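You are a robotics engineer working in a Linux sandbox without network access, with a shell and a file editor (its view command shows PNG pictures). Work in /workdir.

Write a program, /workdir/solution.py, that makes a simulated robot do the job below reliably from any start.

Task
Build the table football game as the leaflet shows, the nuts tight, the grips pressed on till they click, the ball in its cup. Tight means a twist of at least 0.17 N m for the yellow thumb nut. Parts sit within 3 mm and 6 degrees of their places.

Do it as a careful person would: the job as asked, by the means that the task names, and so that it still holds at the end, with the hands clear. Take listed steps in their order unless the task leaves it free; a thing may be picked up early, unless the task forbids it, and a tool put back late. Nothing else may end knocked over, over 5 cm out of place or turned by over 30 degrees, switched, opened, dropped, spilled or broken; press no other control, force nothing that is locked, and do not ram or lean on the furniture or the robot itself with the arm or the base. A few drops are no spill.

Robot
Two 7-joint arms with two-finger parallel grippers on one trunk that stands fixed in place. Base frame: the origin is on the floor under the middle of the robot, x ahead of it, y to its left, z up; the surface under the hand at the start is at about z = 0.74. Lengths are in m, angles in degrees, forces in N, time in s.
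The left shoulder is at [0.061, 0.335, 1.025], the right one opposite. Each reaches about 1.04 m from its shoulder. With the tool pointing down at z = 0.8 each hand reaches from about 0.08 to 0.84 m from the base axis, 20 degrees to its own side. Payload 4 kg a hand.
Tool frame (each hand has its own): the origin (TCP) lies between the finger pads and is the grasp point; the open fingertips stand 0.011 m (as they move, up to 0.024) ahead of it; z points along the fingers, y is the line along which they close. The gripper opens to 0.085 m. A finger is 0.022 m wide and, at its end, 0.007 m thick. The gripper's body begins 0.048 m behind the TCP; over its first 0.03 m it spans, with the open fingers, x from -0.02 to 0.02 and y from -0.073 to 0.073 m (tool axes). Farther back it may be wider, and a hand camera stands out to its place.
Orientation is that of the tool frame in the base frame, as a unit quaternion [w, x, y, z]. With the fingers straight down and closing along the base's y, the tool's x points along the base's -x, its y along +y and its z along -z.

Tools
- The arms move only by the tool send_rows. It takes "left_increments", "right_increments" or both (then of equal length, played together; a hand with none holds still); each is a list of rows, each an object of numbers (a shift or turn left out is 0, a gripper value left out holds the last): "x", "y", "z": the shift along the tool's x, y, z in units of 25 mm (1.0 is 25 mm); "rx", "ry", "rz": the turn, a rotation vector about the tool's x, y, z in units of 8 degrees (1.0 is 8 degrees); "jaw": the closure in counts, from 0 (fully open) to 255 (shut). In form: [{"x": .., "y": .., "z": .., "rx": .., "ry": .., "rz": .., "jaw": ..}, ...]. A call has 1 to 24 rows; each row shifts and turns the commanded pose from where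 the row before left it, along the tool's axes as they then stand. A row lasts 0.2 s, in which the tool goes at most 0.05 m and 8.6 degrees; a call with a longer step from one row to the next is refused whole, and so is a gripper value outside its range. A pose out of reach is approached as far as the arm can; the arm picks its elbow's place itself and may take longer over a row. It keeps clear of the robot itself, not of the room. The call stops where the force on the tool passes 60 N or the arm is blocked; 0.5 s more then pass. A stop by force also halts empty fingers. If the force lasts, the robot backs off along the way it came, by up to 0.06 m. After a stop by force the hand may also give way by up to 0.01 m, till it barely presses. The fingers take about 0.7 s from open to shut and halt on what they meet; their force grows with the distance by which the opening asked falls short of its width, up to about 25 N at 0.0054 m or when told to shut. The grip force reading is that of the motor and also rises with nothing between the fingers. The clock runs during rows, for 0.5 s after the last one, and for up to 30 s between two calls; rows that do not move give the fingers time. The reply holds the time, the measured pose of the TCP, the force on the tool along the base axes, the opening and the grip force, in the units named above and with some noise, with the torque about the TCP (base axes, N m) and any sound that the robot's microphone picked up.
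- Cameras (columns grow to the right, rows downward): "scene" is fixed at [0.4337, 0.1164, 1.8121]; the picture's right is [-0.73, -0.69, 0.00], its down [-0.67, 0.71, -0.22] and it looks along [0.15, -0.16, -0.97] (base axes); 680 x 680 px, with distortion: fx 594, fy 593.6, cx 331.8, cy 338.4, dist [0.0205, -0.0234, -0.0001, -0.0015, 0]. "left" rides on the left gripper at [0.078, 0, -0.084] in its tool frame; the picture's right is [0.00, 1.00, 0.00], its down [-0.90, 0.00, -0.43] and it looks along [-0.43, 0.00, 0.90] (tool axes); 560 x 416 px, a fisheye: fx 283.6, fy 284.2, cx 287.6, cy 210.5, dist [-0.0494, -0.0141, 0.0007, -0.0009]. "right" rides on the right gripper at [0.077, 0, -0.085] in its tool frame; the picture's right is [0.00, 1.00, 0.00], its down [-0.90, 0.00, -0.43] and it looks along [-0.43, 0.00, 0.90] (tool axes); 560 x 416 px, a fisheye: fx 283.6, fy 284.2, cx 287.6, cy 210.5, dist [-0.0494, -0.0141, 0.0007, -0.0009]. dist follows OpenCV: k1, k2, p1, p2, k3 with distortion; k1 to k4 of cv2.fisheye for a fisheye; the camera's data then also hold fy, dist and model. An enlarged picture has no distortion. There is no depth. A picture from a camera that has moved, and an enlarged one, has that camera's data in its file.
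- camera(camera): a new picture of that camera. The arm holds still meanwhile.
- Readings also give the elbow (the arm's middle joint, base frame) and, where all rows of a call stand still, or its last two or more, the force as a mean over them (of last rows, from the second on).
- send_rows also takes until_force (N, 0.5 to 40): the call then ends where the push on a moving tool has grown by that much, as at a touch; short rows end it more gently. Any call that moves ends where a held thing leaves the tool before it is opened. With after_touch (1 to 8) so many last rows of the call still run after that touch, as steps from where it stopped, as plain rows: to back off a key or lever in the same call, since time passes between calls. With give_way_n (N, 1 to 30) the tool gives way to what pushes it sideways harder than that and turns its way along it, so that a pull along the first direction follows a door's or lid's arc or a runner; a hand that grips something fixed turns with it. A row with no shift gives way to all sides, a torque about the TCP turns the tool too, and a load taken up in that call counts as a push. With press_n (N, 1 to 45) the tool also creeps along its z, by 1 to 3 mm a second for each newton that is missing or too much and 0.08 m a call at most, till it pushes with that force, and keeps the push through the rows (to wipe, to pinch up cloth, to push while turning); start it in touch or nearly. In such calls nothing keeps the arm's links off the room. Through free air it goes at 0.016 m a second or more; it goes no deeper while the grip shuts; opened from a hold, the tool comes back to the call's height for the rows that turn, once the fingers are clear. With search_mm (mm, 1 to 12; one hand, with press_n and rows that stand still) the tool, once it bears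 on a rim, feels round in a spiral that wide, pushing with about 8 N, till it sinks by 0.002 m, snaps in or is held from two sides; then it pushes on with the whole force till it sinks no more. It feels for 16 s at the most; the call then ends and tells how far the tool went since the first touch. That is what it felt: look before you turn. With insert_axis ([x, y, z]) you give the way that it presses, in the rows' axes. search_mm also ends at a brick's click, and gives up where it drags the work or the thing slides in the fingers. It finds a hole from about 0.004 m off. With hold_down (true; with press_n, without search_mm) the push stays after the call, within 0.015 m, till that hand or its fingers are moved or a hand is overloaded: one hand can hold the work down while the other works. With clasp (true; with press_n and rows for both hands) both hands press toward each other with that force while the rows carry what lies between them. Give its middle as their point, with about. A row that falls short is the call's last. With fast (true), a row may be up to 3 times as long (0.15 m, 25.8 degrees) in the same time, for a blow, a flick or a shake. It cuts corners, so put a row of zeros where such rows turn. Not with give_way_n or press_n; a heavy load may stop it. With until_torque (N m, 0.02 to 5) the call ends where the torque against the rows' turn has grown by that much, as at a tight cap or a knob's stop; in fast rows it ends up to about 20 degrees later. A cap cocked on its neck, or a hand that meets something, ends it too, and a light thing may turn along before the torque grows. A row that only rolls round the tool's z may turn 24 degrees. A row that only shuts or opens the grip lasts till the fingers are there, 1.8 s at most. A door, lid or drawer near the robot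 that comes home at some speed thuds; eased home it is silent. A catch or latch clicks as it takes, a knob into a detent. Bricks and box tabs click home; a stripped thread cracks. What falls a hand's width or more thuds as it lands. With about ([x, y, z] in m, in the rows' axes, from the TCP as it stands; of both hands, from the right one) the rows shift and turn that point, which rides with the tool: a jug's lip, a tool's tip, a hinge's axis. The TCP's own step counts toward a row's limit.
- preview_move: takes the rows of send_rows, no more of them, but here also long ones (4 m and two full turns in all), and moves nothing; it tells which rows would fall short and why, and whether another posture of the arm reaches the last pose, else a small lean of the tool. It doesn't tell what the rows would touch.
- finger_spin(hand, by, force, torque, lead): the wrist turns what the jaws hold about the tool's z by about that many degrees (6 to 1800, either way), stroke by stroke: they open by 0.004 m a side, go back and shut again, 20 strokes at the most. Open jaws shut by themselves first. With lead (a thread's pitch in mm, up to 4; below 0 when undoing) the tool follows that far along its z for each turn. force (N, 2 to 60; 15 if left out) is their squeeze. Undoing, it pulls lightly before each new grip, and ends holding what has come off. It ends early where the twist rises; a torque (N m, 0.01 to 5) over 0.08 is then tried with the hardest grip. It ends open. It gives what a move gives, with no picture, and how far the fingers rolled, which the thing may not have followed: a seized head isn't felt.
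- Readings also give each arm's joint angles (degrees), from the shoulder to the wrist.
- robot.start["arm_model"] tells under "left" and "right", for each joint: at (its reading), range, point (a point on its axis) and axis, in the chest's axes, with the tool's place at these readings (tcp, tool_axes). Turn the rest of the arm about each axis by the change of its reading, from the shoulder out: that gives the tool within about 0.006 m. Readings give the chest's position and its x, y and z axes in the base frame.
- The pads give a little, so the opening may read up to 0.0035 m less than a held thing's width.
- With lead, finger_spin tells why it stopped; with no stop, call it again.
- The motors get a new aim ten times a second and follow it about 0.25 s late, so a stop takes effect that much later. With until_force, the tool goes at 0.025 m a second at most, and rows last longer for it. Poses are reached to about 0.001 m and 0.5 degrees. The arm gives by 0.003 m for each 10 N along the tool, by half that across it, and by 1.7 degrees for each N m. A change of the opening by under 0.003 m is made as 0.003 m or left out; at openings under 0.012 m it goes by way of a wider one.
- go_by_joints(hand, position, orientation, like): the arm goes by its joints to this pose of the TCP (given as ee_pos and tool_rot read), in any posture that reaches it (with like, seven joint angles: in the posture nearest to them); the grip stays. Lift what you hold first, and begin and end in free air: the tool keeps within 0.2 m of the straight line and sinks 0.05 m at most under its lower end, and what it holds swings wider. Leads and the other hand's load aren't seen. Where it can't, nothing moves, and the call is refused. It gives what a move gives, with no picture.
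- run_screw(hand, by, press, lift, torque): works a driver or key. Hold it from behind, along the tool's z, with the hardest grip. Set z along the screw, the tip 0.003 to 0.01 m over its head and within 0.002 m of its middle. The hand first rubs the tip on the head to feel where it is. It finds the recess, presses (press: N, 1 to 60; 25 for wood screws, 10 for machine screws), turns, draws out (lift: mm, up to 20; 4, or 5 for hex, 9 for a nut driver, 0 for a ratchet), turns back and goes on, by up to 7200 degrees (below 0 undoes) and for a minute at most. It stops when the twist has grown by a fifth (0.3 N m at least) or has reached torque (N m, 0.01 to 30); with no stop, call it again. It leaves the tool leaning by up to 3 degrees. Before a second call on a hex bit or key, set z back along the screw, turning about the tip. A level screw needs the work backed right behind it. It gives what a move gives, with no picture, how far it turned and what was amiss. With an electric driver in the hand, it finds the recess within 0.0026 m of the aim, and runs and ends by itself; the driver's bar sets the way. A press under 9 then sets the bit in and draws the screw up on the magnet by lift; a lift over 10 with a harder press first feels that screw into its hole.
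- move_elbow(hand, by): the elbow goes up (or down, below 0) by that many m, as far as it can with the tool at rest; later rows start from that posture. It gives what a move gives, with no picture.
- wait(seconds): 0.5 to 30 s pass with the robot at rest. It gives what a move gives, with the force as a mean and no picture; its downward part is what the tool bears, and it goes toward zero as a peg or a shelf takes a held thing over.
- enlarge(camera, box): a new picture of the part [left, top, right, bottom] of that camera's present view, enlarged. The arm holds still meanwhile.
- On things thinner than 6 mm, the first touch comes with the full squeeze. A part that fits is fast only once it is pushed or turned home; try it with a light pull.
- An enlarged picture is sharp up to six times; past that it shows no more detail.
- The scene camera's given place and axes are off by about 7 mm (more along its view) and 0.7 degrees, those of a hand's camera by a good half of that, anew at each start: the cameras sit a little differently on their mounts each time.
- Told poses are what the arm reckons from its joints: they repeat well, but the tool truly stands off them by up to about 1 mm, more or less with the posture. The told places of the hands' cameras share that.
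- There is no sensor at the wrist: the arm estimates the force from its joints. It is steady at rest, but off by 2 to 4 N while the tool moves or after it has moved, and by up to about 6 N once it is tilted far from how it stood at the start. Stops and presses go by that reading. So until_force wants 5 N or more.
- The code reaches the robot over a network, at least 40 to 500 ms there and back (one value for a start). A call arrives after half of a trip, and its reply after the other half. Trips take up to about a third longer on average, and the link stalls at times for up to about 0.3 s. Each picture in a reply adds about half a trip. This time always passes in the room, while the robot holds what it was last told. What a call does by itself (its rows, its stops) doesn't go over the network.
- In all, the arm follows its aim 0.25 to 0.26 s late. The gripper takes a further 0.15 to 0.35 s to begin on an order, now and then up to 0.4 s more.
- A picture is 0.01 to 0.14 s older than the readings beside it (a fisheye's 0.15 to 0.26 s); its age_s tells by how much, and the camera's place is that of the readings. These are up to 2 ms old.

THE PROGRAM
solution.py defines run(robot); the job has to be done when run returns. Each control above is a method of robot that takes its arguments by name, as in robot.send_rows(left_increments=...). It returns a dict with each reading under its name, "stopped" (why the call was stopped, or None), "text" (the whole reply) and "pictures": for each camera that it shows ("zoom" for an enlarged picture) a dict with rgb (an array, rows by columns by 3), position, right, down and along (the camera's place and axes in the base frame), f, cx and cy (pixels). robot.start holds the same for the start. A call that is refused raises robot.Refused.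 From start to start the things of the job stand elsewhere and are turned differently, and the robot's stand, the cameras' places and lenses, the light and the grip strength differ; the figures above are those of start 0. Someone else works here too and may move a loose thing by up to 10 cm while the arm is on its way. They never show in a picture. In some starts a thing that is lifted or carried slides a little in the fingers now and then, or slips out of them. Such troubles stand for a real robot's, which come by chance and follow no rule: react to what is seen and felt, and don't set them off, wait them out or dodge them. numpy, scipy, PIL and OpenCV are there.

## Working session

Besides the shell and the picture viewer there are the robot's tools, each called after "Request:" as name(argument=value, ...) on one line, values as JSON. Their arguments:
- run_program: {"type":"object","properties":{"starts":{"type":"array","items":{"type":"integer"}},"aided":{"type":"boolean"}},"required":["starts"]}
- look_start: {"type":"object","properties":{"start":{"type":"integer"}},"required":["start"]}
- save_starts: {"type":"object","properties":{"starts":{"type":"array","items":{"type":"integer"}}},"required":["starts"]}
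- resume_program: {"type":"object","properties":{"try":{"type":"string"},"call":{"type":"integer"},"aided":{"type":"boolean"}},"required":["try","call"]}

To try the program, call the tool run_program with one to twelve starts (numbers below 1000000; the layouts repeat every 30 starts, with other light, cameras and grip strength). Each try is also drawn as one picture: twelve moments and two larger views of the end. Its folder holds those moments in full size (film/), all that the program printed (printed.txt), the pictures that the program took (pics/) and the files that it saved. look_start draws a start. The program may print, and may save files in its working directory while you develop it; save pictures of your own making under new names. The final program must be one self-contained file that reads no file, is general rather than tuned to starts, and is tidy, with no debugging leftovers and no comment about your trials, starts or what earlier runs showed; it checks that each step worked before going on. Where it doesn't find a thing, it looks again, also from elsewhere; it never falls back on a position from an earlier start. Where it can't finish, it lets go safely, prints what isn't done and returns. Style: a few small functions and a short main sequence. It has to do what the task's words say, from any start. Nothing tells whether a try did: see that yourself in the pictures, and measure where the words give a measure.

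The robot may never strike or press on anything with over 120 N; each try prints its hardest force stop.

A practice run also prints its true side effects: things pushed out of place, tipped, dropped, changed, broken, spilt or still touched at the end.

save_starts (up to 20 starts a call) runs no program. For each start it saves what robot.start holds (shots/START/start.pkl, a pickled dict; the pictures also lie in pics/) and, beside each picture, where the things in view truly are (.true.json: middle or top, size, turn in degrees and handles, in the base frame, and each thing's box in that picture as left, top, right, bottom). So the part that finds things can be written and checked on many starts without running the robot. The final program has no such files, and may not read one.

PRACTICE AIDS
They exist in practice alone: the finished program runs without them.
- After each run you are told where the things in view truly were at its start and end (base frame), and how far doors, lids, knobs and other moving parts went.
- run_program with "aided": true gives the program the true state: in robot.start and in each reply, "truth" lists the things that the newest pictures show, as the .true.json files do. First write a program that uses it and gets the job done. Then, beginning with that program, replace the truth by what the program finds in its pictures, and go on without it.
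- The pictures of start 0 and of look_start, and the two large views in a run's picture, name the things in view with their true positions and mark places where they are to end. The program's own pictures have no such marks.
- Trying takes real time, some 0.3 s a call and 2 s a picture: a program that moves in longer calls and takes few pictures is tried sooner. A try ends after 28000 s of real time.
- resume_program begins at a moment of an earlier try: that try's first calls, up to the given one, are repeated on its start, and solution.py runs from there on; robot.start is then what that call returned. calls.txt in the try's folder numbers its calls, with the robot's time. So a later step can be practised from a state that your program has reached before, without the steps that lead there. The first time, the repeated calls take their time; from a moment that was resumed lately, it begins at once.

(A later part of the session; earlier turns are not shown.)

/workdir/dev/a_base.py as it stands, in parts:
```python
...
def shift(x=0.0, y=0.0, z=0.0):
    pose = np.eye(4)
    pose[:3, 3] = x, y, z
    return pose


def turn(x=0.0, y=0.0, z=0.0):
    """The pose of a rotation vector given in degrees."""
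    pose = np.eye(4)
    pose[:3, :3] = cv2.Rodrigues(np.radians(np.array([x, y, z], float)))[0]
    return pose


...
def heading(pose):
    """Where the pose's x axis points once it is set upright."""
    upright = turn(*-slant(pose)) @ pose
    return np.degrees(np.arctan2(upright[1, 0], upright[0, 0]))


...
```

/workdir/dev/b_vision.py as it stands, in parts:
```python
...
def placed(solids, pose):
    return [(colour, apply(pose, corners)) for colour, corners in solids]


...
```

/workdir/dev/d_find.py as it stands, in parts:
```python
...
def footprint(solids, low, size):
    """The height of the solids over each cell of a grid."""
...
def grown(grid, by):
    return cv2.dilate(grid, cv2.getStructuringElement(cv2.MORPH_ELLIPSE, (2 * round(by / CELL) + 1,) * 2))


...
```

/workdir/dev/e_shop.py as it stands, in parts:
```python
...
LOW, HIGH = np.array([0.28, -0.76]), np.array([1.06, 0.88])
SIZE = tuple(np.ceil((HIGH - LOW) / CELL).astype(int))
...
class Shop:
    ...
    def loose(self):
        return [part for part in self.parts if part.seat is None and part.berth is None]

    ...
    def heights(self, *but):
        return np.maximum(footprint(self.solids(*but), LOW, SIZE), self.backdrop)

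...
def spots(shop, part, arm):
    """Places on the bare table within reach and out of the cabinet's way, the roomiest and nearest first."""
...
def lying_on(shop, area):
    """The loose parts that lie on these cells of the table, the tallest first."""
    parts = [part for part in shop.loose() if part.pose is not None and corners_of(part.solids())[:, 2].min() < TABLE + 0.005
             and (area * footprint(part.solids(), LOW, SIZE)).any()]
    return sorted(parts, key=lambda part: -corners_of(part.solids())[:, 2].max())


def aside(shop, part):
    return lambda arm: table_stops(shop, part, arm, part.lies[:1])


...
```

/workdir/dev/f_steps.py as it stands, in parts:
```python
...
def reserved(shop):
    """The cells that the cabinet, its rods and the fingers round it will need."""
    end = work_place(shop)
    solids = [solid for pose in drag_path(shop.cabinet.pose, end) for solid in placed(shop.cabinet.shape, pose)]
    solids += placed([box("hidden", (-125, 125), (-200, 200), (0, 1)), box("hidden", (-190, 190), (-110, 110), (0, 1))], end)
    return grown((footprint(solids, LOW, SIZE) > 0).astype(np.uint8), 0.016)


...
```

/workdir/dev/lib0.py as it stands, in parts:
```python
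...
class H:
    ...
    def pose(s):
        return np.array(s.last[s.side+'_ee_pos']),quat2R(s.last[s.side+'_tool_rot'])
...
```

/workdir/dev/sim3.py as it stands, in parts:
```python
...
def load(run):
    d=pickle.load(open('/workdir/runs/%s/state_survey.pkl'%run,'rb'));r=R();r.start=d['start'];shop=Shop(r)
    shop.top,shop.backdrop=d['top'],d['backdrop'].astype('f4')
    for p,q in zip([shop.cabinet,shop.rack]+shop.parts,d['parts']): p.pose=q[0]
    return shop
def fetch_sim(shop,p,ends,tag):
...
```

```bash
cd /workdir/dev; cat f_steps.py
```

```text
# ---------------------------------------------------------------- making room

def work_place(shop):
    """Where both hands reach all of the cabinet from straight above."""
    edge = LOW[0] + CELL * shop.top[:, cells([0.5, -0.06])[1]].argmax()
    yaw = heading(shop.cabinet.pose)
    return shift(max(0.51, edge + 0.078), -0.058, TABLE) @ turn(z=yaw + wrap(90 - yaw, 180))


def drag_path(start, end):
    """Poses of the cabinet on its way; it turns only once it has left its neighbours."""
    spin = wrap(heading(end) - heading(start))
    return [shift(*start[:3, 3] * (1 - part) + end[:3, 3] * part) @ turn(z=heading(start) + spin * max(0, part - 0.15) / 0.85)
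            for part in np.linspace(0, 1, 14)]


def reserved(shop):
    """The cells that the cabinet, its rods and the fingers round it will need."""
    end = work_place(shop)
    solids = [solid for pose in drag_path(shop.cabinet.pose, end) for solid in placed(shop.cabinet.shape, pose)]
    solids += placed([box("hidden", (-125, 125), (-200, 200), (0, 1)), box("hidden", (-190, 190), (-110, 110), (0, 1))], end)
    return grown((footprint(solids, LOW, SIZE) > 0).astype(np.uint8), 0.016)


def clear_way(shop):
    """Put aside what lies where the cabinet will go; tells whether there was anything."""
    parts = lying_on(shop, reserved(shop))
    for part in parts:
        set_down(*fetch(shop, part, aside(shop, part)))
    return bool(parts)


def overview(shop, arm, yaw):
    """A view of all of the cabinet, with the hand turned about so."""
    poses = [overhead(arm, downward([*shop.cabinet.pose[:2, 3], TABLE + 0.18], part * yaw) @ shift(x=-0.05)) for part in (1, 0.8, 0)]
    travel(arm, next((pose for pose in poses if arm.posture(pose, 10, 4) is not None), poses[-1]))
    return look(arm)


def sight_cabinet(shop, views):
    cabinet, bare = shop.cabinet, cabinet_shape()
    log_before = cabinet.pose
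    for search in (0.012, 0.003):
        around = shop.solids(cabinet) + cabinet.solids()[len(bare):]
        cabinet.pose, share, _ = fit(views, bare, cabinet.pose, FLAT, around, search)
    log("cabinet", share, cabinet.pose, (inv(log_before) @ cabinet.pose)[:3, 3] * 1000, rotvec(inv(log_before) @ cabinet.pose)[2])
    if share < 0.45:
        cabinet.lose()
        raise Trouble("the cabinet isn't where it was")


def drag(shop):
    """Pull the cabinet to the work place by the wall that leads the way."""
    cabinet = shop.cabinet
    path = drag_path(cabinet.pose, work_place(shop))
    way = (path[-1] - path[0])[:2, 3] / gap(path[0], path[-1])[0]
    grasps = pinches([(x, y, 52) for x in (-65, 65) for y in (-86, 86)], 12, 14, leans=(0,))
    grasps += pinches([(x, y, 52) for x in (-146, 146) for y in (-52, 52)], 12, 14, 90, leans=(0,))
    options = []
    for arm in shop.arms.values():
        room = Room(arm, shop, shop.solids(cabinet))
        for grasp in grasps:
            levers = [(pose @ grasp.tool - pose)[:2, 3] for pose in path]
            astray = np.mean([np.linalg.norm(lever / np.linalg.norm(lever) - way) for lever in levers])
            options.append((sum(room.cost(pose @ grasp.tool, 30) for pose in path[::6]) / 3 + 3 * astray, arm, grasp))
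    cost, arm, grasp = min(options, key=lambda option: option[0])
    log("drag", cost, arm.side, grasp.tool, path[0], path[-1])
    if cost == np.inf:
        raise Trouble("the cabinet is out of reach")
    shop.use(arm.side).jaws(28)
    travel(arm, cabinet.pose @ grasp.tool @ shift(z=-0.09))
    sight_cabinet(shop, [look(arm)])
    cabinet.lose()
    arm.check(arm.move(cabinet.last @ grasp.tool, until_force=8), "no way down to the cabinet's wall")
    arm.jaws(0)
    if not 0.008 < arm.opening < 0.016:
        raise Trouble("the fingers missed the cabinet's wall")
    arm.move(*[pose @ grasp.tool for pose in path], step=0.008, until_force=30)
    cabinet.last = arm.pose @ inv(grasp.tool)
    arm.jaws(28)
    arm.move(arm.aim @ shift(z=-0.06))
    cabinet.pose = study(shop, cabinet, cabinet.last)[1]
    need(cabinet)


def make_room(shop):
    """Bring the cabinet to the work place, unless it is there, and fit the cameras to it anew."""
    drags = 0
    for near, square in ((0.02, 8), (0.01, 4), (0.012, 5)):
        distance, angle = gap(shop.cabinet.pose, work_place(shop))
        if distance < near and angle < square:
            break
        for _ in range(3):
            if clear_way(shop):
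                review(shop)
                need(shop.cabinet)
        drag(shop)
        drags += 1
    for side in shop.arms if drags else ():
        calibrate(shop, shop.use(side), [], shop.cabinet.pose[:3, 3] + 0.17 * UP)


# ---------------------------------------------------------------- mounting

def free_seats(shop, part):
    taken = [other.seat for other in shop.parts if other.seat is not None and other.kind == part.kind]
    return [seat for seat in part.seats if not any(np.allclose(seat, other) for other in taken)]


def seating(shop, part, arm):
    """The stop at the part's free seats; a rod that lies on its side may go in askew, to be righted there."""
    bare = placed(cabinet_shape(), shop.cabinet.pose) + shop.rack.solids()
    room = Room(arm, shop, bare, care=0.15, back=max(0.06, part.entry + 0.025))
    steepest = {"nut": 1, "rod": 35}.get(part.kind, 22)
    slants = [(0, np.eye(4))] + [(10, turn(x=roll)) for roll in (-60, 60) if part.kind == "rod"]
    poses = [(effort, shop.cabinet.pose @ seat @ slanted) for seat in free_seats(shop, part) for effort, slanted in slants]

    def rate(tool, grasp):
        inward = (shop.cabinet.pose - tool)[:2, 3]
        cost = room.cost(tool, grasp.width + 4, steepest) + 0.3 * (1 - tool[:2, 0] @ inward / (np.linalg.norm(inward) + 0.03))
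        if part.kind == "grip" and cost < np.inf:
            outward = -np.sign(inward @ shop.cabinet.pose[:2, 1]) * shop.cabinet.pose[:3, 1]
            cost += room.cost(shift(*0.045 * outward) @ tool, grasp.width + 4)
        return cost + (grasp.width == 42)
    return [Stop(part, poses, rate)]


def bring(shop, part):
    """Take the part; gives the arm and the pose in the cabinet that it is bound for."""
    arm, pose = fetch(shop, part, lambda arm: seating(shop, part, arm))
    return arm, inv(shop.cabinet.pose) @ pose


def aim_at(shop, arm, place, height):
    """Look at the cabinet from above and from over a place in it, and at the load."""
    hover = shift(z=height) @ shop.cabinet.pose @ place @ inv(arm.held)
    above = overview(shop, arm, heading(hover))
    travel(arm, hover)
    sight_cabinet(shop, [above, look(arm)])
    inspect_hold(arm)
    travel(arm, shift(z=height) @ shop.cabinet.pose @ place @ inv(arm.held))


def feel_in(arm, home, way, slack):
    """Push the load along a way till the tool is home; where it bears too soon, try again a little to each side."""
    across, short = np.cross(way, home[:3, 1]), 0.0
    for count in range(26):
        offset = turn(*way * 137.5 * count)[:3, :3] @ across * 0.0007 * np.sqrt(count) / np.linalg.norm(across)
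        if count:
            arm.move(shift(*offset - (short + 0.003) * way) @ home)
        arm.move(shift(*offset + 0.003 * way) @ home, step=0.002, until_force=8 if count else 6)
        short = (home - arm.pose)[:3, 3] @ way
        log("feel", count, 1000 * short, 1000 * (arm.pose[:3, 3] - home[:3, 3]), arm.force)
        if short < slack:
            return True
    return False


def lower(shop, arm, place, proud=0.0):
    """Set the load down into a place, or so far proud of it."""
    part, slack = arm.load, {"goal": 0.04, "ball": 0.007}.get(arm.load.kind, 0.002)
    aim_at(shop, arm, place, part.entry + 0.025)
    above, home = (shift(z=height) @ shop.cabinet.pose @ place @ inv(arm.held) for height in (part.entry + 0.004, proud))
    arm.check(arm.move(above, until_force=7), f"no way down with the {part.name}")
    arm.trim(above)
    if not feel_in(arm, home, -UP, slack):
        shop.cabinet.lose()
        raise Trouble(f"the {part.name} doesn't go in")


def take_seat(shop, part, pose):
    """Count the part as mounted if this pose is at one of its seats; a rod may swing a little there."""
    twists = [turn(x=roll) for roll in (-10, -5, 0, 5, 10)] if part.kind == "rod" else part.twists
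    for seat in free_seats(shop, part):
        misses = [gap(shop.cabinet.pose @ seat @ twist, pose) for twist in twists]
        if any(distance < 0.003 and (angle < 5 or part.kind == "ball") for distance, angle in misses):
            part.seat, part.pose = seat, None
            shop.cabinet.shape = shop.cabinet.shape + placed(part.shape, seat)
            return True
    return False


def leave(shop, arm, place):
    """Let go of the load and see that it sits in its seat."""
    part = arm.load
    release(arm)
    close, *views = look(arm, placed(part.shape, part.last)), look(arm), overview(shop, arm, heading(arm.aim))
    for view in views:
        view.blind += masked(placed(part.shape, part.last))
    sight_cabinet(shop, views)
    pose, around = shop.cabinet.pose @ place, shop.solids()
    if part.kind == "ball":
        quality = tint(close.rgb[close.draw(placed(part.shape, pose) + around) == COLOURS.index("white")], "white").mean() - 0.3
    else:
        pose = fit([close], part.shape, pose, [3, 3, 0.3, 5 if part.kind == "rod" else 0.5, 0.5, 2], around, 0.004)[0]
        quality = close.agreement(placed(part.shape, pose), around)
    log("seated", part.name, quality, (inv(shop.cabinet.pose @ place) @ pose)[:3, 3] * 1000, rotvec(inv(shop.cabinet.pose @ place) @ pose))
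    if quality < 0.3 or not take_seat(shop, part, pose):
        raise Trouble(f"the {part.name} isn't seen to sit right")


def fasten(shop, arm, place):
    """Let go of a load that has been felt or heard to be fast in its place."""
    part = arm.load
    take_seat(shop, part, shop.cabinet.pose @ place)
    release(arm)


def mount(shop, part):
    if not take_seat(shop, part, part.pose):
        arm, place = bring(shop, part)
        lower(shop, arm, place)
        leave(shop, arm, place)


def spin(arm, by, **options):
    """Turn the load till it is tight or off, or has gone round by about so much; gives how far it went."""
    rolled = 0
    while abs(rolled) < abs(by):
        arm.take(arm.robot.finger_spin(hand=arm.side, by=np.sign(by) * 1800, lead=np.sign(by) * PITCH, **options))
        arm.aim, rolled = arm.pose, rolled + max(abs(arm.reply["fingers rolled"]), 30)
        show(arm, "spin")
        if arm.reply["stopped"]:
            break
    return rolled


PITCH, SNUG = 1.0, 0.3


def screw_nut(shop, part):
    arm, place = bring(shop, part)
    lower(shop, arm, place, 0.006)
    if not arm.reply["stopped"]:
        raise Trouble("the thumb nut misses its stud")
    rolled = spin(arm, 3000, torque=SNUG)
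    ending = arm.reply["stopped"] or ""
    log("rolled", rolled, ending)
    if "torque asked" in ending and rolled > 1800:
        return fasten(shop, arm, place)
    if "nothing" in ending:
        part.last, arm.load = arm.pose @ arm.held, None
    else:
        spin(arm, -rolled - 720)
        arm.jaws(0)
    raise Trouble("the thumb nut doesn't run down its stud")


def back_rod(shop, arm, rod):
    """Set the hand's shut fingers behind the rod's plain end; gives the poses on its way back."""
    room, home = Room(arm, shop, shop.solids(shop.cabinet)), shop.cabinet.pose @ rod.seat
    stops = [grasp.tool for grasp in pinches([(-123, 0, 0)], 0, 10, rolls=(-35, -25, 25, 35), leans=(0,))]
    stop = min((stop for stop in stops if (home @ stop)[1, 2] * arm.sign < 0), key=lambda stop: room.cost(home @ mm(x=-20) @ stop, 0))
    behind = home @ mm(x=-20) @ stop
    log("back", room.cost(behind, 0), behind)
    arm.jaws(0)
    travel(arm, shift(z=0.05) @ behind)
    arm.check(arm.move(behind, home @ stop, until_force=8), f"no way to the end of the {rod.name}")
    arm.trim(home @ stop)
    show(arm, "rod backed")
    return behind, shift(z=0.05) @ behind


def squeeze(arm, other, axis):
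    """Push both hands toward each other, a little at a time, until the grip clicks."""
    aims = arm.aim, other.aim
    for hand, way in [(arm, -0.003), (other, 0.003)] * 8:
        if clicked(arm, other):
            break
        hand.push(way * axis)
        log("squeeze", hand.side, hand.pose, hand.force)
        if hand.reply["stopped"] or abs(hand.force @ axis) > 32:
            break
    for part in (0.3, 0.5, 1):
        for hand, aim in zip((arm, other), aims):
            hand.push(part * (aim[:3, 3] - hand.aim[:3, 3]))


def clicked(*arms):
    return any(sound in arm.sounds for arm in arms for sound in ("snap", "click"))


def press_grip(shop, part):
    arm, place = bring(shop, part)
    other = next(hand for hand in shop.arms.values() if hand is not arm)
    rod = min((rod for rod in shop.parts if rod.kind == "rod"), key=lambda rod: abs(rod.seat[0, 3] - place[0, 3]))
    aim_at(shop, arm, place @ mm(x=45), 0.04)
    clear, near, home = (shop.cabinet.pose @ place @ mm(x=out) @ inv(arm.held) for out in (45, 27, 0))
    arm.check(arm.move(clear, near, until_force=8), f"no way to the tip of the {rod.name}")
    arm.trim(near)
    away, axis = back_rod(shop, other, rod), (shop.cabinet.pose @ place)[:3, 0]
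    arm.sounds = other.sounds = ""
    if feel_in(arm, shift(*0.004 * axis) @ home, -axis, 0.005):
        squeeze(arm, other, axis)
    if not clicked(arm, other):
        arm.move(near, clear, step=0.004, until_force=15)
        other.move(*away)
        shop.cabinet.lose()
        raise Trouble(f"the {part.name} doesn't click")
    arm.trim(home)
    fasten(shop, arm, place)
    other.move(*away)


# ---------------------------------------------------------------- the job

def let_go(shop):
    """Leave both hands empty and clear; a load goes back to where it was taken from."""
    for arm in shop.arms.values():
        if arm.load is None:
            arm.jaws(1000 * arm.opening + 10)
        if arm.aim[2, 3] < CLEAR + 0.03 and not arm.move(shift(z=0.06) @ arm.aim, until_force=12) and arm.load:
            release(arm)
    for arm in shop.arms.values():
        if arm.load is not None:
            touch_down(shop.use(arm.side), arm.source)
            release(arm)


def prepare(shop, part):
    """Have the cabinet at the work place, and count the part out of the rack if it is in it."""
    need(shop.cabinet)
    make_room(shop)
    if part.berth is not None:
        need(shop.rack)
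        part.pose, part.berth = shop.rack.pose @ part.berth, None
        shop.stock()
    need(part)


def persist(shop, part):
    """Mount a part; after a mishap, let go, look for what is lost and begin again."""
    job = {"nut": screw_nut, "grip": press_grip}.get(part.kind, mount)
    for attempt in range(8):
        try:
            if attempt:
                let_go(shop)
            if shop.top is None:
                survey(shop)
                save(shop, "survey")
            elif attempt:
                review(shop)
            if part.seat is None:
                prepare(shop, part)
                job(shop, part)
            return True
        except (Trouble, shop.robot.Refused) as trouble:
            print(f"{part.name}: {trouble}")
            log("TROUBLE", trouble)
            strict(trouble)
            shop.retries += 1
    return False
```

```bash
cd /workdir/dev; cat b_vision.py; cat c_models.py; cat d_find.py
```

```text
# ---------------------------------------------------------------- pictures and model fitting

COLOURS = ["table", "red", "blue", "green", "yellow", "dark", "white", "wood", "brown", "hidden"]


def tint(rgb, colour):
    """How much each pixel is of this colour: about 1 if it is, about 0 on the table."""
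    r, g, b = np.moveaxis(rgb, -1, 0)
    total = r + g + b + 0.12
    if colour == "red":
        return np.clip(3.0 * (r - g - np.maximum(g - b, 0)) / total, 0, 1)
    if colour == "blue":
        return np.clip(4.5 * (b - np.maximum(r, g)) / total, 0, 1)
    if colour == "green":
        return np.clip(5.0 * (g - np.maximum(r, b)) / total, 0, 1)
    if colour == "yellow":
        return np.clip(4.0 * (np.minimum(r, g) - b) / total, 0, 1)
    if colour == "wood":
        return np.clip(7.0 * (np.minimum(r, 1.2 * g) - b) / total, 0, 1)
    if colour == "brown":
        return np.clip(8.0 * (r - b) / total, 0, 1) * np.clip(3.0 * (0.95 - g), 0, 1)
    if colour == "table":
        return np.clip(2.0 - 60.0 * (rgb.max(-1) - rgb.min(-1)) / total, 0, 1) * (total > 1.3)
    if colour == "white":
        return np.clip(1.5 - 4.0 * (rgb.max(-1) - rgb.min(-1)) / total, 0, 1) * np.clip(total - 0.5, 0, 1)
    return np.clip(0.9 - 1.1 * rgb.max(-1) + np.clip(5.0 * (b - r) / total, -0.3, 0.4), 0, 1)


class View:
    """An enlarged picture, in units of the table's colour, with its camera's pose."""

    def __init__(self, picture, balance, mount, blind=()):
        self.rgb = (picture["rgb"] / balance).astype(np.float32)
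        self.focal, self.centre = picture["f"], np.array([picture["cx"], picture["cy"]])
        self.pose = camera_pose(picture) @ mount
        self.blind = list(blind)
        self.rgb /= np.percentile(self.rgb.mean(2)[self.draw([]) == 0], 80)

    def project(self, points):
        local = apply(inv(self.pose), points)
        return local[..., :2] / np.maximum(local[..., 2:], 0.01) * self.focal + self.centre

    def ground(self, pixels, height):
        """Where these pixels' rays meet a level plane."""
        flat = (np.asarray(pixels, float) - self.centre) / self.focal
        rays = np.concatenate([flat, np.ones_like(flat[..., :1])], -1) @ self.pose[:3, :3].T
        return self.pose[:3, 3] + rays * (height - self.pose[2, 3]) / np.minimum(rays[..., 2:], -0.01)

    def draw(self, solids):
        """A picture of colour numbers, higher solids over lower ones."""
        labels = np.zeros(self.rgb.shape[:2], np.uint8)
        for colour, corners in sorted(list(solids) + self.blind, key=lambda solid: solid[1][:, 2].max()):
            hull = cv2.convexHull(np.clip(self.project(corners) * 8, -1e5, 1e5).astype(np.int32))
            cv2.fillConvexPoly(labels, hull, COLOURS.index(colour), shift=3)
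        return labels

    def outline(self, solids, around=()):
        """Points on the visible colour borders of the solids, their normals in the picture and colours."""
        labels = self.draw(list(solids) + list(around))
        points, normals, colours = [], [], []
        for colour, corners in solids:
            pixels = self.project(corners)
            ring = cv2.convexHull(pixels.astype(np.float32), returnPoints=False)[:, 0]
            sides = pixels[np.roll(ring, -1)] - pixels[ring]
            lengths = np.linalg.norm(sides, axis=1) + 1e-9
            ends = np.cumsum(lengths)
            along = np.arange(min(2, ends[-1] / 2), ends[-1], max(4, ends[-1] / 600))
            side = np.searchsorted(ends, along)
            part = (1 - (ends[side] - along) / lengths[side])[:, None]
            points.append(corners[ring[side]] * (1 - part) + corners[np.roll(ring, -1)[side]] * part)
            normals.append(sides[side, ::-1] * [1, -1] / lengths[side, None])
            colours.append(np.full(len(side), COLOURS.index(colour)))
        points, normals, colours = map(np.concatenate, (points, normals, colours))
        pixels = self.project(points)
        inner, outer, further = (sample(labels, pixels + normals * reach, cv2.INTER_NEAREST)
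                                 for reach in (-1.0, 2.0, 4.0))
        hidden = COLOURS.index("hidden")
        keep = (inner == colours) & (outer != colours) & (colours != hidden) & (further != hidden)
        keep &= ((pixels > 4) & (pixels < np.array(labels.shape[::-1]) - 5)).all(1)
        return points[keep], normals[keep], colours[keep]

    def edges(self, points, normals, colours, reach):
        """How far along its normal the picture has each border, and whether it has one."""
        steps = np.arange(-reach - 3, reach + 4)
        strips = sample(self.rgb, self.project(points)[:, None] + normals[:, None] * steps[:, None])
        match = np.zeros(strips.shape[:2])
        for number in np.unique(colours):
            match[colours == number] = tint(strips[colours == number], COLOURS[number])
        drop = np.maximum(match[:, :-4], match[:, 1:-3]) - np.minimum(match[:, 3:-1], match[:, 4:])
        places = steps[2:-2]
        best = np.argmax(drop * (1 - 0.3 * np.abs(places) / (reach + 1)), 1)
        slope = np.linalg.norm(strips[:, 3:-1] - strips[:, 1:-3], axis=2)
        weight = slope ** 3 * (np.abs(places - places[best, None]) <= 2) * (drop > 0.5 * drop.max(1)[:, None]) + 1e-12
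        return weight @ places / weight.sum(1), drop[np.arange(len(best)), best] > 0.25

    def agreement(self, solids, around=()):
        """The share of the solids' outline that lies on an edge of the picture."""
        points, normals, colours = self.outline(solids, around)
        if len(points) == 0:
            return 0.0
        reach = 0.0006 * self.focal / np.median(apply(inv(self.pose), points)[:, 2])
        miss, found = self.edges(points, normals, colours, int(2 * reach) + 2)
        return np.mean(found / (1 + (miss / reach) ** 4))


def table_colour(view):
    """The commonest hue among the brighter pixels that look at the table."""
    places = np.mgrid[0.46:0.86:0.005, -0.6:0.75:0.005, TABLE:1:1].reshape(3, -1).T
    pixels = view.project(places)
    colours = sample(view.rgb, pixels[((pixels > 0) & (pixels < len(view.rgb) - 1)).all(1)]) + 1e-3
    colours = colours[(colours[:, 1] > np.percentile(colours[:, 1], 40)) & (colours.max(1) < 0.99 * view.rgb.max())]
    hues = colours / colours[:, 1:2]
    hue = np.median(hues, 0)
    for reach in (0.15, 0.08, 0.04):
        hue = hues[np.linalg.norm(hues - hue, axis=1) < reach].mean(0)
    return hue


def camera_pose(picture):
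    pose = shift(*picture["position"])
    pose[:3, :3] = Rotation.from_matrix(np.c_[picture["right"], picture["down"], picture["along"]]).as_matrix()
    return pose


def sample(image, pixels, mode=cv2.INTER_LINEAR):
    grid = pixels.reshape(len(pixels), -1, 2).astype(np.float32)
    values = cv2.remap(image, grid, None, mode, borderMode=cv2.BORDER_REPLICATE)
    return values.reshape(pixels.shape[:-1] + image.shape[2:])


def placed(solids, pose):
    return [(colour, apply(pose, corners)) for colour, corners in solids]


def corners_of(solids):
    return np.vstack([corners for _, corners in solids])


def masked(solids):
    return [("hidden", corners) for _, corners in solids]


def nudge(change):
    return shift(*change[:3]) @ turn(*np.degrees(change[3:6]))


def fit(views, solids, guess, freedom, around=(), search=0.006, mount_freedom=None):
    """The pose near the guess at which the solids' outline lies on the pictures' edges.

    freedom says how far the pose may stray along and about its own axes (mm, degrees). Gives the
    pose, the share of the outline that was found, and the shift of the camera if that is let free.
    """
    units = np.repeat([1e-3, np.pi / 180], 3)
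    stiffness = 1 / (np.r_[freedom, mount_freedom or [1e-6] * 6] * np.tile(units, 2)) ** 2
    change, told, share = np.zeros(12), [view.pose for view in views], 0.0
    for stage in (1, 0.7, 0.4, 0.2, 0.1, 0.1):
        pose = guess @ nudge(change)
        slopes, misses, reaches, total = [], [], [], 0
        for view, camera in zip(views, told):
            view.pose = camera @ nudge(change[6:])
            points, normals, colours = view.outline(placed(solids, pose), around)
            total += len(points)
            if len(points) == 0:
                continue
            seen = apply(inv(view.pose), points)
            reach = int(np.clip(stage * search * view.focal / np.median(seen[:, 2]), 3, 60))
            miss, found = view.edges(points, normals, colours, reach)
            pull = np.c_[normals, -(normals * seen[:, :2]).sum(1) / seen[:, 2]] * view.focal / seen[:, 2:]
            own = pull @ (inv(pose) @ view.pose)[:3, :3].T
            slope = np.c_[own, np.cross(apply(inv(pose), points), own), -pull, -np.cross(seen, pull)]
            slopes.append(slope[found]), misses.append(miss[found]), reaches.append(np.full(found.sum(), reach))
        if sum(map(len, misses)) < 8:
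            return guess, 0.0, np.eye(4)
        slope, miss, reach = map(np.concatenate, (slopes, misses, reaches))
        step = np.zeros(12)
        for softness in (1.0, 0.6, 0.4, 0.3, 0.3):
            weight = 0.4 / (1 + ((miss - slope @ step) / (softness * reach)) ** 2) ** 2
            step = np.linalg.solve(slope.T * weight @ slope + np.diag(stiffness),
                                   slope.T * weight @ miss - stiffness * change)
        change += step
        share = np.sum(np.abs(miss - slope @ step) < 0.6 * reach) / total
    return guess @ nudge(change), share, nudge(change[6:])


# ---------------------------------------------------------------- the parts (convex solids, in mm)

def mm(x=0.0, y=0.0, z=0.0, yaw=0.0):
    return shift(x / 1000, y / 1000, z / 1000) @ turn(z=yaw)


def box(colour, x, y, z):
    return colour, np.array([[a, b, c] for a in x for b in y for c in z]) / 1000


def plate(colour, x, y, z):
    """A box with its edges eased."""
    corners = box(colour, x, y, z)[1]
    inward = 0.0007 * np.sign(corners.mean(0) - corners)
    return colour, np.vstack([corners + inward * (1 - axis) for axis in np.eye(3)])


def lathe(colour, profile, at=(0, 0, 0), axis=2, sides=20):
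    """A round solid from pairs of (place along the axis, radius)."""
    angles = (np.arange(sides) + 0.5) * 2 * np.pi / sides
    rings = [np.c_[radius * np.cos(angles), radius * np.sin(angles), np.full(sides, place)]
             for place, radius in profile]
    return colour, (np.roll(np.vstack(rings), axis - 2, axis=1) + at) / 1000


def cabinet_shape():
    """x points to the blue goal, the cup hangs on the -y side."""
    solids = [box("wood", (-181, 181), (-92, 92), (0, 11.9)), box("green", (-140, 140), (-80, 80), (12,)),
              lathe("white", [(12.01, 25.9)], sides=32), lathe("green", [(12.02, 23.6)], sides=32),
              box("white", (-1.1, 1.1), (-80, 80), (12.03,)), lathe("dark", [(42, 13.5), (54, 13.5)], (0, -108, 0))]
    for side, colour in ((-1, "red"), (1, "blue")):
        solids += [box("white", (side * 109, side * 140), (-37.3, 37.3), (12.01,)),
                   box(colour, (side * 111.4, side * 138.4), (-35, 35), (12.02,)),
                   box("wood", (-152, 152), (side * 80, side * 92), (12, 64))]
        for half in (-1, 1):
            solids += [box("wood", (side * 140, side * 152), (half * 31.5, half * 92), (12, 64)),
                       lathe("hidden", [(64, 3), (88, 3)], (side * 130, half * 86, 0), sides=8),
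                       lathe("hidden", [(64, 3), (76, 3)], (side * 146, half * 52, 0), sides=8)]
    return solids


def goal_shape(colour):
    """The mouth is at -x."""
    solids = [plate(colour, x, (-30.5, 30.5), z) for x, z in (((-21, 21), (49, 52)), ((-21, -18), (42, 52)), ((18, 21), (0, 52)))]
    for side in (-1, 1):
        solids += [plate(colour, x, (side * 27.5, side * y), (0, 52))
                   for x, y in (((-21, 21), 30.5), ((-21, -18), 37), ((-4.7, -1.7), 37))]
    return solids


def rod_shape(colour, men):
    """The coloured tip is at +x."""
    solids = [lathe("dark", [(side * 58, 6), (side * 62, 6)], axis=0, sides=12) for side in (-1, 1)]
    solids += [lathe("hidden", [(-112, 3), (117, 3)], axis=0, sides=12), lathe(colour, [(117, 3.1), (132.5, 3.1)], axis=0, sides=12)]
    for x in men:
        solids += [lathe(colour, [(5, 3.5), (9, 4.9), (13, 4.9), (16, 2.5)], (x, 0, 0), sides=10),
                   box(colour, (x - 7.25, x + 7.25), (-5, 5), (-12, 5)), box("white", (x - 6, x + 6), (-4, 4), (-23, -12)),
                   box(colour, (x - 4, x + 4), (-3.5, 3.5), (-35, -23)), box(colour, (x - 5.5, x + 5.5), (-4, 4), (-43, -35))]
    return solids


def rack_shape():
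    return [box("brown", (-88, 88), (-87, 87), (0, 8)), box("brown", (-88, -78), (-87, 87), (8, 58)),
            box("brown", (78, 88), (-87, 87), (8, 58)), lathe("dark", [(42, 13.3), (54, 13.3)], (-102, 0, 0))]


def rail_shape():
    return [box("dark", (-152, 152), (-7, 7), (0, 12))]


def nut_shape():
    return [lathe("yellow", [(0, 7.5), (4, 7.5)]), lathe("yellow", [(4, 12), (14, 12)])]


def grip_shape(colour):
    """The bore is at -x, the closed and chamfered end at +x."""
    return [lathe(colour, [(-25, 10), (21, 10), (25, 8)], axis=0, sides=8)]


def bar_shape(colour):
    solids = [lathe(colour, [(-6.3, 5), (-4.3, 7), (4.3, 7), (6.3, 5)], (13.5 * bead, 0, 27), 0, 12) for bead in range(-2, 3)]
    for side in (-1, 1):
        solids += [lathe("hidden", [(0, 6.8), (34, 6.8)], (side * 52, 0, 0)), lathe("dark", [(34, 7), (35, 7)], (side * 52, 0, 0))]
    return solids


def ball_shape():
    return [lathe("white", [(9.5 * np.sin(a), 9.5 * np.cos(a)) for a in np.radians(np.arange(-80, 81, 16))])]


def fingertip(opening):
    """How far the fingertips stand ahead of the TCP (mm)."""
    return 24.3 - 57.15 * (1 - np.sqrt(1 - (opening / 114.3 - 0.0976) ** 2))


def hand_shape(opening):
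    """The gripper in the tool frame; its first two solids are the fingers."""
    tip, face = fingertip(opening), opening / 2
    finger = [(8.5, face, tip), (8.5, face + 7, tip), (11, face, tip - 2.5), (11, face + 8, tip - 2.5),
              (11, face + 13, tip - 14), (11, face + 13, tip - 38), (11, face, tip - 38)]
    link = [(14, face + 13, tip - 28), (14, face + 32, tip - 46), (14, face + 2, tip - 46), (14, face + 2, tip - 36)]
    knuckle = [(20, face + 32, tip - 46), (20, face + 2, tip - 42), (20, 8, -55), (20, 66 + face / 6, -55)]
    solids = [("hidden", np.array([[half * x, side * y, z] for half in (-1, 1) for x, y, z in corners]) / 1000)
              for corners in (finger, link, knuckle) for side in (-1, 1)]
    return solids + [box("hidden", (-20, 20), (-45, 45), (-78, -48))]


@lru_cache(maxsize=None)
def hand_points(opening):
    """Points spread over the gripper, its camera and the wrist, for finding how near they come to things."""
    parts = np.linspace(0, 1, 7)[:, None, None, None]
    solids = hand_shape(opening) + [box("hidden", (40, 100), (-25, 25), (-110, -70)), lathe("hidden", [(-300, 48), (-78, 48)], sides=8)]
    points = [(parts * corners[:, None] + (1 - parts) * corners).reshape(-1, 3) for _, corners in solids]
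    return np.unique(np.round(np.vstack(points), 4), axis=0)


class Grasp:
    """The tool's pose in a part's frame: the fingertips reach depth past the point, the pads are width apart."""

    def __init__(self, point, width, depth, way=0, roll=0, lean=0, flip=0):
        self.width = width
        self.tool = mm(*point, way) @ turn(x=roll) @ turn(y=lean) @ turn(x=180) @ mm(z=depth - fingertip(width), yaw=flip)

    def spare(self, lie):
        """Keep the fingertips off what the part lies on, if a slightly higher grasp does that."""
        tool = lie @ self.tool
        lift = 0.0017 - apply(tool, corners_of(hand_shape(self.width)[:2]))[:, 2].min()
        if steepness(tool) < STEEPEST and 0 < lift < 0.005:
            self.tool = inv(lie) @ shift(z=lift) @ tool


def pinches(points, width, depth, way=0, rolls=(0,), leans=range(-180, 180, 15)):
    return [Grasp(point, width, depth, way, roll, lean, flip) for point in points for roll in rolls for lean in leans for flip in (0, 180)]


class Part:
    """A thing on the table.

    lies: how it can rest on a flat top, the usual way first (turns about x and y); hangs: further
    ways it may be found; twists: turns that leave it looking alike; seats: where it may end, in the
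    cabinet's frame; entry: how far it sinks into its seat (mm).
    """

    def __init__(self, name, shape, lies=((0, 0),), hangs=(), twists=(np.eye(4),), grasps=(), seats=(), entry=0, side="right"):
        self.name, self.kind, self.shape, self.side = name, name.split()[-1], shape, side
        self.lies, self.hangs = ([self.resting(turn(*lie)) for lie in some] for some in (lies, hangs))
        self.twists, self.grasps, self.seats, self.entry = twists, grasps, seats, entry / 1000
        for grasp in grasps:
            for lie in self.lies:
                grasp.spare(lie)
        self.pose, self.last, self.seat, self.berth = None, None, None, None

    def resting(self, rotation):
        """The pose in which the part stands on the origin, turned so."""
        corners = apply(rotation, corners_of(self.shape))
        return shift(*-(corners.min(0) + corners.max(0))[:2] / 2, -corners[:, 2].min()) @ rotation

    def solids(self):
        return [] if self.pose is None else placed(self.shape, self.pose)

    def lose(self):
        if self.pose is not None:
            self.last, self.pose = self.pose, None


ROD, STEEPEST = 58.5, 62
ENDS = {"red": -1, "blue": 1}
RODS = [("red", "defence", -98.1, -26), ("blue", "attack", -32.6, -66), ("red", "attack", 32.6, 66), ("blue", "defence", 98.1, 26)]


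def spins(step, axis="z"):
    return [turn(**{axis: angle}) for angle in range(0, 360, step)]


def goal_part(colour):
    grasps = pinches([(12, 0, 42)], 61, 12, leans=(0,)) + pinches([(-11.5, 0, 42), (-11.5, 0, 26)], 74, 12)
    grasps += pinches([(14, 0, 43)], 61, 8, leans=range(15, 91, 15)) + pinches([(14, 0, 9)], 61, 8, leans=range(90, 181, 15))
    grasps += pinches([(0, -24, 42), (0, 24, 42)], 42, 12, 90)
    return Part(f"{colour} goal", goal_shape(colour), [(0, 0), (0, 90), (0, -90), (90, 0), (-90, 0), (180, 0)],
                grasps=grasps, seats=[mm(157.5 * ENDS[colour], 0, 12, 90 - 90 * ENDS[colour])], entry=52)


def rod_part(colour, role, x, y):
    men, holds = ((-48, 0, 48), (24, -24)) if role == "attack" else ((-30, 30), (0,))
    part = Part(f"{colour} {role} rod", rod_shape(colour, men), [(87, 0), (-87, 0)], [(roll, 0) for roll in (0, -30, 30, -60, 60)],
                grasps=pinches([(hold, 0, 0) for hold in holds], 6, 7, rolls=range(-90, 91, 30), leans=(-15, 0, 15)),
                seats=[mm(x, 0, ROD, 90 * ENDS[colour])], entry=11, side="left")
    part.berth = mm(0, y, 55.5, 90 - 90 * ENDS[colour])
    return part


def rail_part():
    return Part("top rail", rail_shape(), twists=spins(180), grasps=pinches([(-60, 0, 6), (60, 0, 6)], 14, 4),
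                seats=[mm(0, y, 64) for y in (-86, 86)], entry=24, side="left")


def nut_part():
    return Part("thumb nut", nut_shape(), [(0, 0), (0, 90), (180, 0)], twists=spins(30), grasps=pinches([(0, 0, 9)], 24, 4.5),
                seats=[mm(x, y, 76) for x in (-130, 130) for y in (-86, 86)], entry=12)


def grip_part(colour):
    return Part(f"{colour} grip", grip_shape(colour), [(0, 0), (0, 90), (0, -90)], twists=spins(45, "x"), grasps=pinches([(4, 0, 0)], 18.5, 6),
                seats=[mm(x, 138 * ENDS[colour], ROD, 90 * ENDS[colour]) for team, _, x, _ in RODS if team == colour])


def score_bar_part(colour):
    grasps = pinches([(0, 0, 27)], 14, 7, rolls=range(-45, 46, 15), leans=range(-45, 46, 15))
    grasps += pinches([(-52, 0, 12), (52, 0, 12)], 14, 4, 90, leans=(-60, 60))
    return Part(f"{colour} score bar", bar_shape(colour), [(0, 0), (90, 0)], twists=spins(180), grasps=grasps,
                seats=[mm(146 * ENDS[colour], 0, 64, 90)], entry=12)


def ball_part():
    part = Part("small ball", ball_shape(), twists=spins(10), grasps=[Grasp((0, 0, 0), 19, 1)], seats=[mm(0, -108, 55.5)], entry=12, side="left")
    part.berth = mm(-102, 0, 55.5)
    return part


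def kit():
    """The game's parts in the order in which the leaflet mounts them."""
    return ([goal_part(colour) for colour in ENDS] + [rod_part(*row) for row in RODS] + [rail_part(), rail_part()] + [nut_part() for _ in range(4)]
            + [grip_part(colour) for colour in ENDS for _ in range(2)] + [score_bar_part(colour) for colour in ENDS] + [ball_part()])


# ---------------------------------------------------------------- finding things

CELL = 0.002


def footprint(solids, low, size):
    """The height of the solids over each cell of a grid."""
    heights = np.zeros(size, np.float32)
    for _, corners in sorted(solids, key=lambda solid: solid[1][:, 2].max()):
        cells = np.round((corners[:, :2] - low)[:, ::-1] / CELL * 8).astype(np.int32)
        cv2.fillConvexPoly(heights, cv2.convexHull(cells), corners[:, 2].max(), shift=3)
    return heights


def radius(solids):
    return np.linalg.norm(corners_of(solids)[:, :2], axis=1).max()


def stamp(solids, yaw):
    """The cells that the solids cover when turned, round their origin."""
    half = int(radius(solids) / CELL) + 5
    return (footprint(placed(solids, shift(z=1) @ turn(z=yaw)), -half * CELL, (2 * half + 1,) * 2) > 0).astype(np.uint8)


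def grown(grid, by):
    return cv2.dilate(grid, cv2.getStructuringElement(cv2.MORPH_ELLIPSE, (2 * round(by / CELL) + 1,) * 2))


def clearance(free):
    """How far each cell is from the nearest that isn't free."""
    return cv2.distanceTransform(np.uint8(free), cv2.DIST_L2, 3) * CELL


class Plan:
    """What several views show of a rectangle of the table, as seen from straight above."""

    def __init__(self, views, low, high, known=()):
        self.views, self.low, self.known = views, np.array(low, float), known
        self.grid = np.stack(np.meshgrid(*(np.arange(a, b, CELL) for a, b in zip(low, high)), indexing="ij"), -1)
        self.size = self.grid.shape[:2]
        self.layers = {}

    def layer(self, colour, height):
        """How much each cell is of this colour at this height, where nothing known hides it; steep views count most."""
        if (colour, height) not in self.layers:
            points = np.dstack([self.grid, np.full(self.size, height)])
            higher = [("hidden", np.maximum(corners, [-9, -9, height])) for _, corners in self.known if corners[:, 2].max() > height]
            total, weights = 0.0, 1e-9
            for view in self.views:
                mask = cv2.erode((view.draw(higher) == 0).astype(np.float32), None, iterations=3)
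                pixels, rays = view.project(points), view.pose[:3, 3] - points
                seen = sample(mask, pixels) * ((pixels > 0) & (pixels < len(mask) - 1)).all(-1)
                weight = seen * (rays[..., 2] / np.linalg.norm(rays, axis=2)) ** 10
                total, weights = total + weight * tint(sample(view.rgb, pixels), colour), weights + weight
            self.layers[colour, height] = (total / weights).astype(np.float32)
        return self.layers[colour, height]

    def matches(self, part, lie, height, allowed, count):
        """The likeliest poses of a part that lies so on a top of this height, by how its colours fit from above."""
        shape = placed(part.shape, lie)
        colours = {colour for colour, _ in shape} - {"hidden", "wood", "white"} or {"white"}
        yaws = np.arange(0, 360, np.clip(0.3 / radius(shape), 2, 15))
        scores = np.zeros((len(yaws),) + self.size, np.float32)
        for colour in colours:
            solids = [solid for solid in shape if solid[0] == colour]
            level = np.median([0.8 * corners[:, 2].max() + 0.2 * corners[:, 2].min() for _, corners in solids])
            layer = self.layer(colour, round(height + level, 3))
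            for score, yaw in zip(scores, yaws):
                inside = stamp(solids, yaw)
                ring = grown(inside, 0.006) - inside
                score += cv2.filter2D(layer, -1, inside / inside.sum() - ring / ring.sum()) / len(colours)
        best, poses = scores.max(0) * allowed, []
        while len(poses) < count and best.max() > 0.15:
            cell = np.unravel_index(best.argmax(), self.size)
            poses.append(shift(*self.grid[cell], height) @ turn(z=yaws[scores[:, cell[0], cell[1]].argmax()]) @ lie)
            hull = [("hidden", corners_of(placed(part.shape, poses[-1])))]
            best[grown(footprint(hull, self.low, self.size), 0.008) > 0] = 0
        return poses


def likeness(views, solids, around):
    """How well the views agree with the solids: their colour inside the outline, another just outside."""
    inside, outside = [[0.0]], [[0.0]]
    for view in views:
        labels = view.draw(list(solids) + list(around))
        own = np.where(view.draw(solids) == labels, labels, 0) * (view.draw(around) != labels)
        rim = cv2.dilate(own, None, iterations=4) * (view.draw(solids) == 0) * (labels != COLOURS.index("hidden"))
        for number in set(np.unique(own)) - {0, COLOURS.index("hidden")}:
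            inside.append(tint(view.rgb[own == number], COLOURS[number]))
            outside.append(tint(view.rgb[(rim == number) & (labels != number)], COLOURS[number]))
    return np.concatenate(inside).mean() - np.concatenate(outside).mean()


FLAT, ROUND, LOOSE = [6, 6, 0.01, 0.01, 0.01, 8], [6, 6, 0.01, 0.01, 0.01, 0.01], [6, 6, 8, 12, 12, 8]


def settle(part, views, guesses, around, freedom=FLAT, search=0.008, turns=None):
    """Fit the part at each guess, also turned where it might be mistaken; gives qualities and poses, the best first."""
    results, turns = [(0.0, None)], turns or {"goal": 4, "rack": 4, "grip": 2, "nut": 2}.get(part.kind, 1)
    for guess in guesses:
        corners = corners_of(placed(part.shape, guess))
        middle = shift(*(corners.min(0) + corners.max(0)) / 2)
        own = inv(middle) @ guess
        for spin in spins(360 // turns):
            pose, share, _ = fit(views, placed(part.shape, own), middle @ spin, freedom, around, search)
            results.append((share * likeness(views, placed(part.shape, pose @ own), around), pose @ own))
    return sorted(results, key=lambda result: -result[0])
```

```bash
cd /workdir/dev; cat sim.py; cat sim3.py; cat x6.py; cat w.py
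```

```text
# offline planner check: sim.py layouts...
import pickle,glob,sys,json,time
for f in 'a_base b_vision c_models d_find e_shop f_steps'.split(): exec(open('/workdir/dev/'+f+'.py').read())
log=show=save=strict=lambda *a:None
class R: pass
def make(s):
    r=R(); r.start=pickle.load(open('/workdir/shots/%d/start.pkl'%s,'rb'));shop=Shop(r)
    T=[]
    for f in glob.glob('/workdir/shots/%d/pics/*.true.json'%s):
        t=json.load(open(f));t=t['things'] if isinstance(t,dict) else t
        T+=[x for x in t if not any(x['name']==y['name'] and np.allclose(x['centre'],y['centre'],atol=.003) for y in T)]
    edge=0.45 if s in(6,12,16) else 0.40
    g=np.moveaxis(np.indices(SIZE),0,-1)*CELL+LOW;shop.top=((g[...,0]>edge)&(np.abs(g[...,1])<.7)).astype('u1')
    for x in T:
        n=x['name'];P=shift(*x['centre'][:2],TABLE)
        if 'cabinet' in n: shop.cabinet.pose=P@turn(z=x['yaw'])@mm(y=15)
        elif 'ball' in n: shop.rack.pose=P@mm(102)
        else:
            p=next((p for p in shop.loose() if p.pose is None and p.name==n.replace('rod grip','grip')),None)
            if p: p.pose=P@turn(z=x['yaw']+{'bar':90,'grip':-90}.get(p.kind,0))@p.lies[0]
    rng=np.random.default_rng(s)
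    if shop.rack.pose is None: shop.rack.pose=shift(.68,.37,TABLE)
    for p in shop.loose():
        while p.pose is None:
            P=shift(rng.uniform(edge+.04,edge+.44),rng.uniform(-.5,-.15),TABLE)@turn(z=rng.uniform(0,360))@p.lies[0]
            if not (grown(shop.heights(),.025)*footprint(placed(p.shape,P),LOW,SIZE)).any(): p.pose=P
    return shop
def go(shop,p,ends):
    out=''
    for _ in range(5):
        leg=route(shop,p,ends)
        if leg is None: raise Trouble('no way '+p.name)
        arm,g,a,b,last=leg
        out+='%s%d/%d%s'%('' if arm.side==p.side else '!',round(steepness(a@g.tool)),round(steepness(b@g.tool)),'w%d'%g.width if p.kind=='goal' else '')+('' if last else '>')
        p.pose=b
        if last: return out
if __name__=='__main__':
  for s in map(int,sys.argv[1:]):
    t=time.time();shop=make(s);o=[]
    try:
        ko=reserved(shop)
        for p in sorted(shop.loose(), key=lambda part: -corners_of(part.shape)[:, 2].max()):
            if (ko*footprint(p.solids(),LOW,SIZE)).any(): o.append('clr:'+p.kind+go(shop,p,lambda arm: table_stops(shop,p,arm,p.lies[:1])))
        shop.cabinet.pose=shift(.009,-.004 if s%2 else .004)@work_place(shop)@turn(z=3 if s%4<2 else -3);o.append('| y%d'%heading(shop.cabinet.pose))
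        for p in shop.parts:
            if p.berth is not None: p.pose,p.berth=shop.rack.pose@p.berth,None;shop.stock()
            o.append(p.kind+go(shop,p,lambda arm: seating(shop,p,arm)))
            assert take_seat(shop,p,p.pose)
            if p.kind=='grip':
                rod=min((r for r in shop.parts if r.kind=='rod'),key=lambda r:abs(r.seat[0,3]-p.seat[0,3]));arm=shop.arms['left']
                room,home=Room(arm,shop,shop.solids(shop.cabinet)),shop.cabinet.pose@rod.seat
                c=min(room.cost(home@mm(x=-20)@g.tool,0) for g in pinches([(-123,0,0)],0,10,rolls=(-35,-25,25,35),leans=(0,)) if (home@g.tool)[1,2]<0);o.append('b%.1f'%c)
    except Trouble as e: o.append('FAIL '+str(e))
    print(s,'%ds'%(time.time()-t),' '.join(x for x in o if not(x.endswith('0/0') and x[-4].isalpha()) and not x.endswith('goal0/0w61') and not x in('b0.8','b0.9')),flush=True)
# clear_way with things moved at random, using the real top/backdrop of earlier runs: sim3.py RUN...
import sys
A=sys.argv[1:];sys.argv=sys.argv[:1]
exec(open('/workdir/dev/sim.py').read())
def load(run):
    d=pickle.load(open('/workdir/runs/%s/state_survey.pkl'%run,'rb'));r=R();r.start=d['start'];shop=Shop(r)
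    shop.top,shop.backdrop=d['top'],d['backdrop'].astype('f4')
    for p,q in zip([shop.cabinet,shop.rack]+shop.parts,d['parts']): p.pose=q[0]
    return shop
def fetch_sim(shop,p,ends,tag):
    for _ in range(8):
        covered=(over(shop,p,True)*footprint(p.solids(),LOW,SIZE)).any()
        leg=None if covered else route(shop,p,ends)
        if leg:
            p.pose=leg[3]
            if leg[4]: return True
            tag.append('>');continue
        for o in lying_on(shop,grown(footprint(p.solids(),LOW,SIZE),.03)):
            if o is not p and route(shop,o,aside(shop,o)): tag.append('U');fetch_sim(shop,o,aside(shop,o),tag);break
        else:
            w=way_out(shop,p)
            if w is None: break
            tag.append('S');p.pose=shift(*w)@p.pose
    tag.append(' FAIL %s %s'%(p.name,p.pose[:2,3].round(2)));return False
if __name__=='__main__':
  for run in A:
    out=[]
    for k in range(4):
        shop=load(run);rng=np.random.default_rng(k);tag=[]
        for p in [shop.parts[6],shop.parts[7]]+list(rng.choice(shop.loose(),2)):
            for _ in range(50):
                P=shift(*rng.uniform(-.06,.06,2))@p.pose@turn(z=rng.uniform(-15,15));fp=footprint(placed(p.shape,P),LOW,SIZE)
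                if not (grown(shop.heights(p),.004)*fp).any() and shop.top[fp>0].all(): p.pose=P;break
        for p in lying_on(shop,reserved(shop)): fetch_sim(shop,p,aside(shop,p),tag)
        out.append(''.join(tag) or '.')
    print(run,out,flush=True)
MAXT=3
def run(robot):
    shop=restore(robot,'024_start102/state_survey.pkl')
    review(shop)
    for i,p in enumerate(shop.parts[:2]):
        if not persist(shop,p): return
        save(shop,str(i))
# w.py RUN cols size N... : montage of saved views (N) or fit overlays (N_k)
import sys,pickle,cv2,numpy as np
run=sys.argv[1];cols=int(sys.argv[2]);S=int(sys.argv[3]);ims=[]
for n in sys.argv[4:]:
    r=run
    if '/' in n: r,n=n.split('/')
    im=cv2.imread(f'/workdir/runs/{r}/f/{n}.jpg') if '_' in n else np.clip((pickle.load(open(f'/workdir/runs/{r}/v/{n}.pkl','rb'))['rgb'][:,:,::-1]/255*1.3)**0.8*255,0,255).astype('u1')
    im=cv2.resize(im,(S,S),interpolation=cv2.INTER_AREA);cv2.putText(im,n,(4,16),0,0.5,(255,0,255),1);ims.append(im)
while len(ims)%cols: ims.append(ims[0]*0)
cv2.imwrite('/workdir/dev/v.png',np.vstack([np.hstack(ims[i:i+cols]) for i in range(0,len(ims),cols)]))
```

```bash
cd /workdir/dev; (python3 sim.py $(seq 0 14) > s1.txt 2>&1 &) ; cat > g4.py <<'E'
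import sys
sys.argv=sys.argv[:1]
exec(open('/workdir/dev/sim3.py').read().split("if __name__")[0])
ims=[]
for run,k in (('023_start78',3),('024_start103',3)):
    shop=load(run);rng=np.random.default_rng(k);tag=[]
    for p in [shop.parts[6],shop.parts[7]]+list(rng.choice(shop.loose(),2)):
        for _ in range(50):
            P=shift(*rng.uniform(-.06,.06,2))@p.pose@turn(z=rng.uniform(-15,15));fp=footprint(placed(p.shape,P),LOW,SIZE)
            if not (grown(shop.heights(p),.004)*fp).any() and shop.top[fp>0].all(): p.pose=P;break
    def pic():
        h=shop.heights();im=np.dstack([shop.top*60+(h>0)*190,shop.top*60+(h>0)*190,shop.top*60+reserved(shop)*100]).astype('u1');return im[::-1,::-1]
    ims.append(pic())
    for p in lying_on(shop,reserved(shop)):
        print(p.name,p.pose[:2,3].round(3),round(heading(p.pose)),len(spots(shop,p,shop.arms['left'])),len(spots(shop,p,shop.arms['right'])),fetch_sim(shop,p,aside(shop,p),tag),tag,p.pose[:2,3].round(3))
    ims.append(pic())
cv2.imwrite('v.png',np.vstack([np.hstack(ims[:2]),np.hstack(ims[2:])]))
E
python3 g4.py
```

```text
red score bar [ 0.61  -0.185] -121 8 8 True [] [ 0.554 -0.418]
blue score bar [ 0.49  -0.186] 97 8 8 True [] [ 0.484 -0.414]
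top rail [0.448 0.031] 98 8 8 False ['S', ' FAIL top rail [0.45 0.02]'] [0.45  0.024]
top rail [0.472 0.063] 100 8 8 True ['S', ' FAIL top rail [0.45 0.02]', 'S'] [0.476 0.352]
red goal [ 0.674 -0.253] 18 8 8 True [] [ 0.58  -0.432]
blue goal [ 0.566 -0.119] 111 8 8 True [] [ 0.59  -0.534]
blue score bar [ 0.558 -0.238] -121 8 8 True [] [ 0.722 -0.27 ]
thumb nut [ 0.473 -0.183] 15 8 8 True [] [ 0.476 -0.306]
top rail [0.444 0.088] 89 8 8 False ['S', ' FAIL top rail [0.44 0.09]'] [0.436 0.091]
top rail [0.465 0.002] 89 8 8 True ['S', ' FAIL top rail [0.44 0.09]', 'S'] [0.502 0.424]
```

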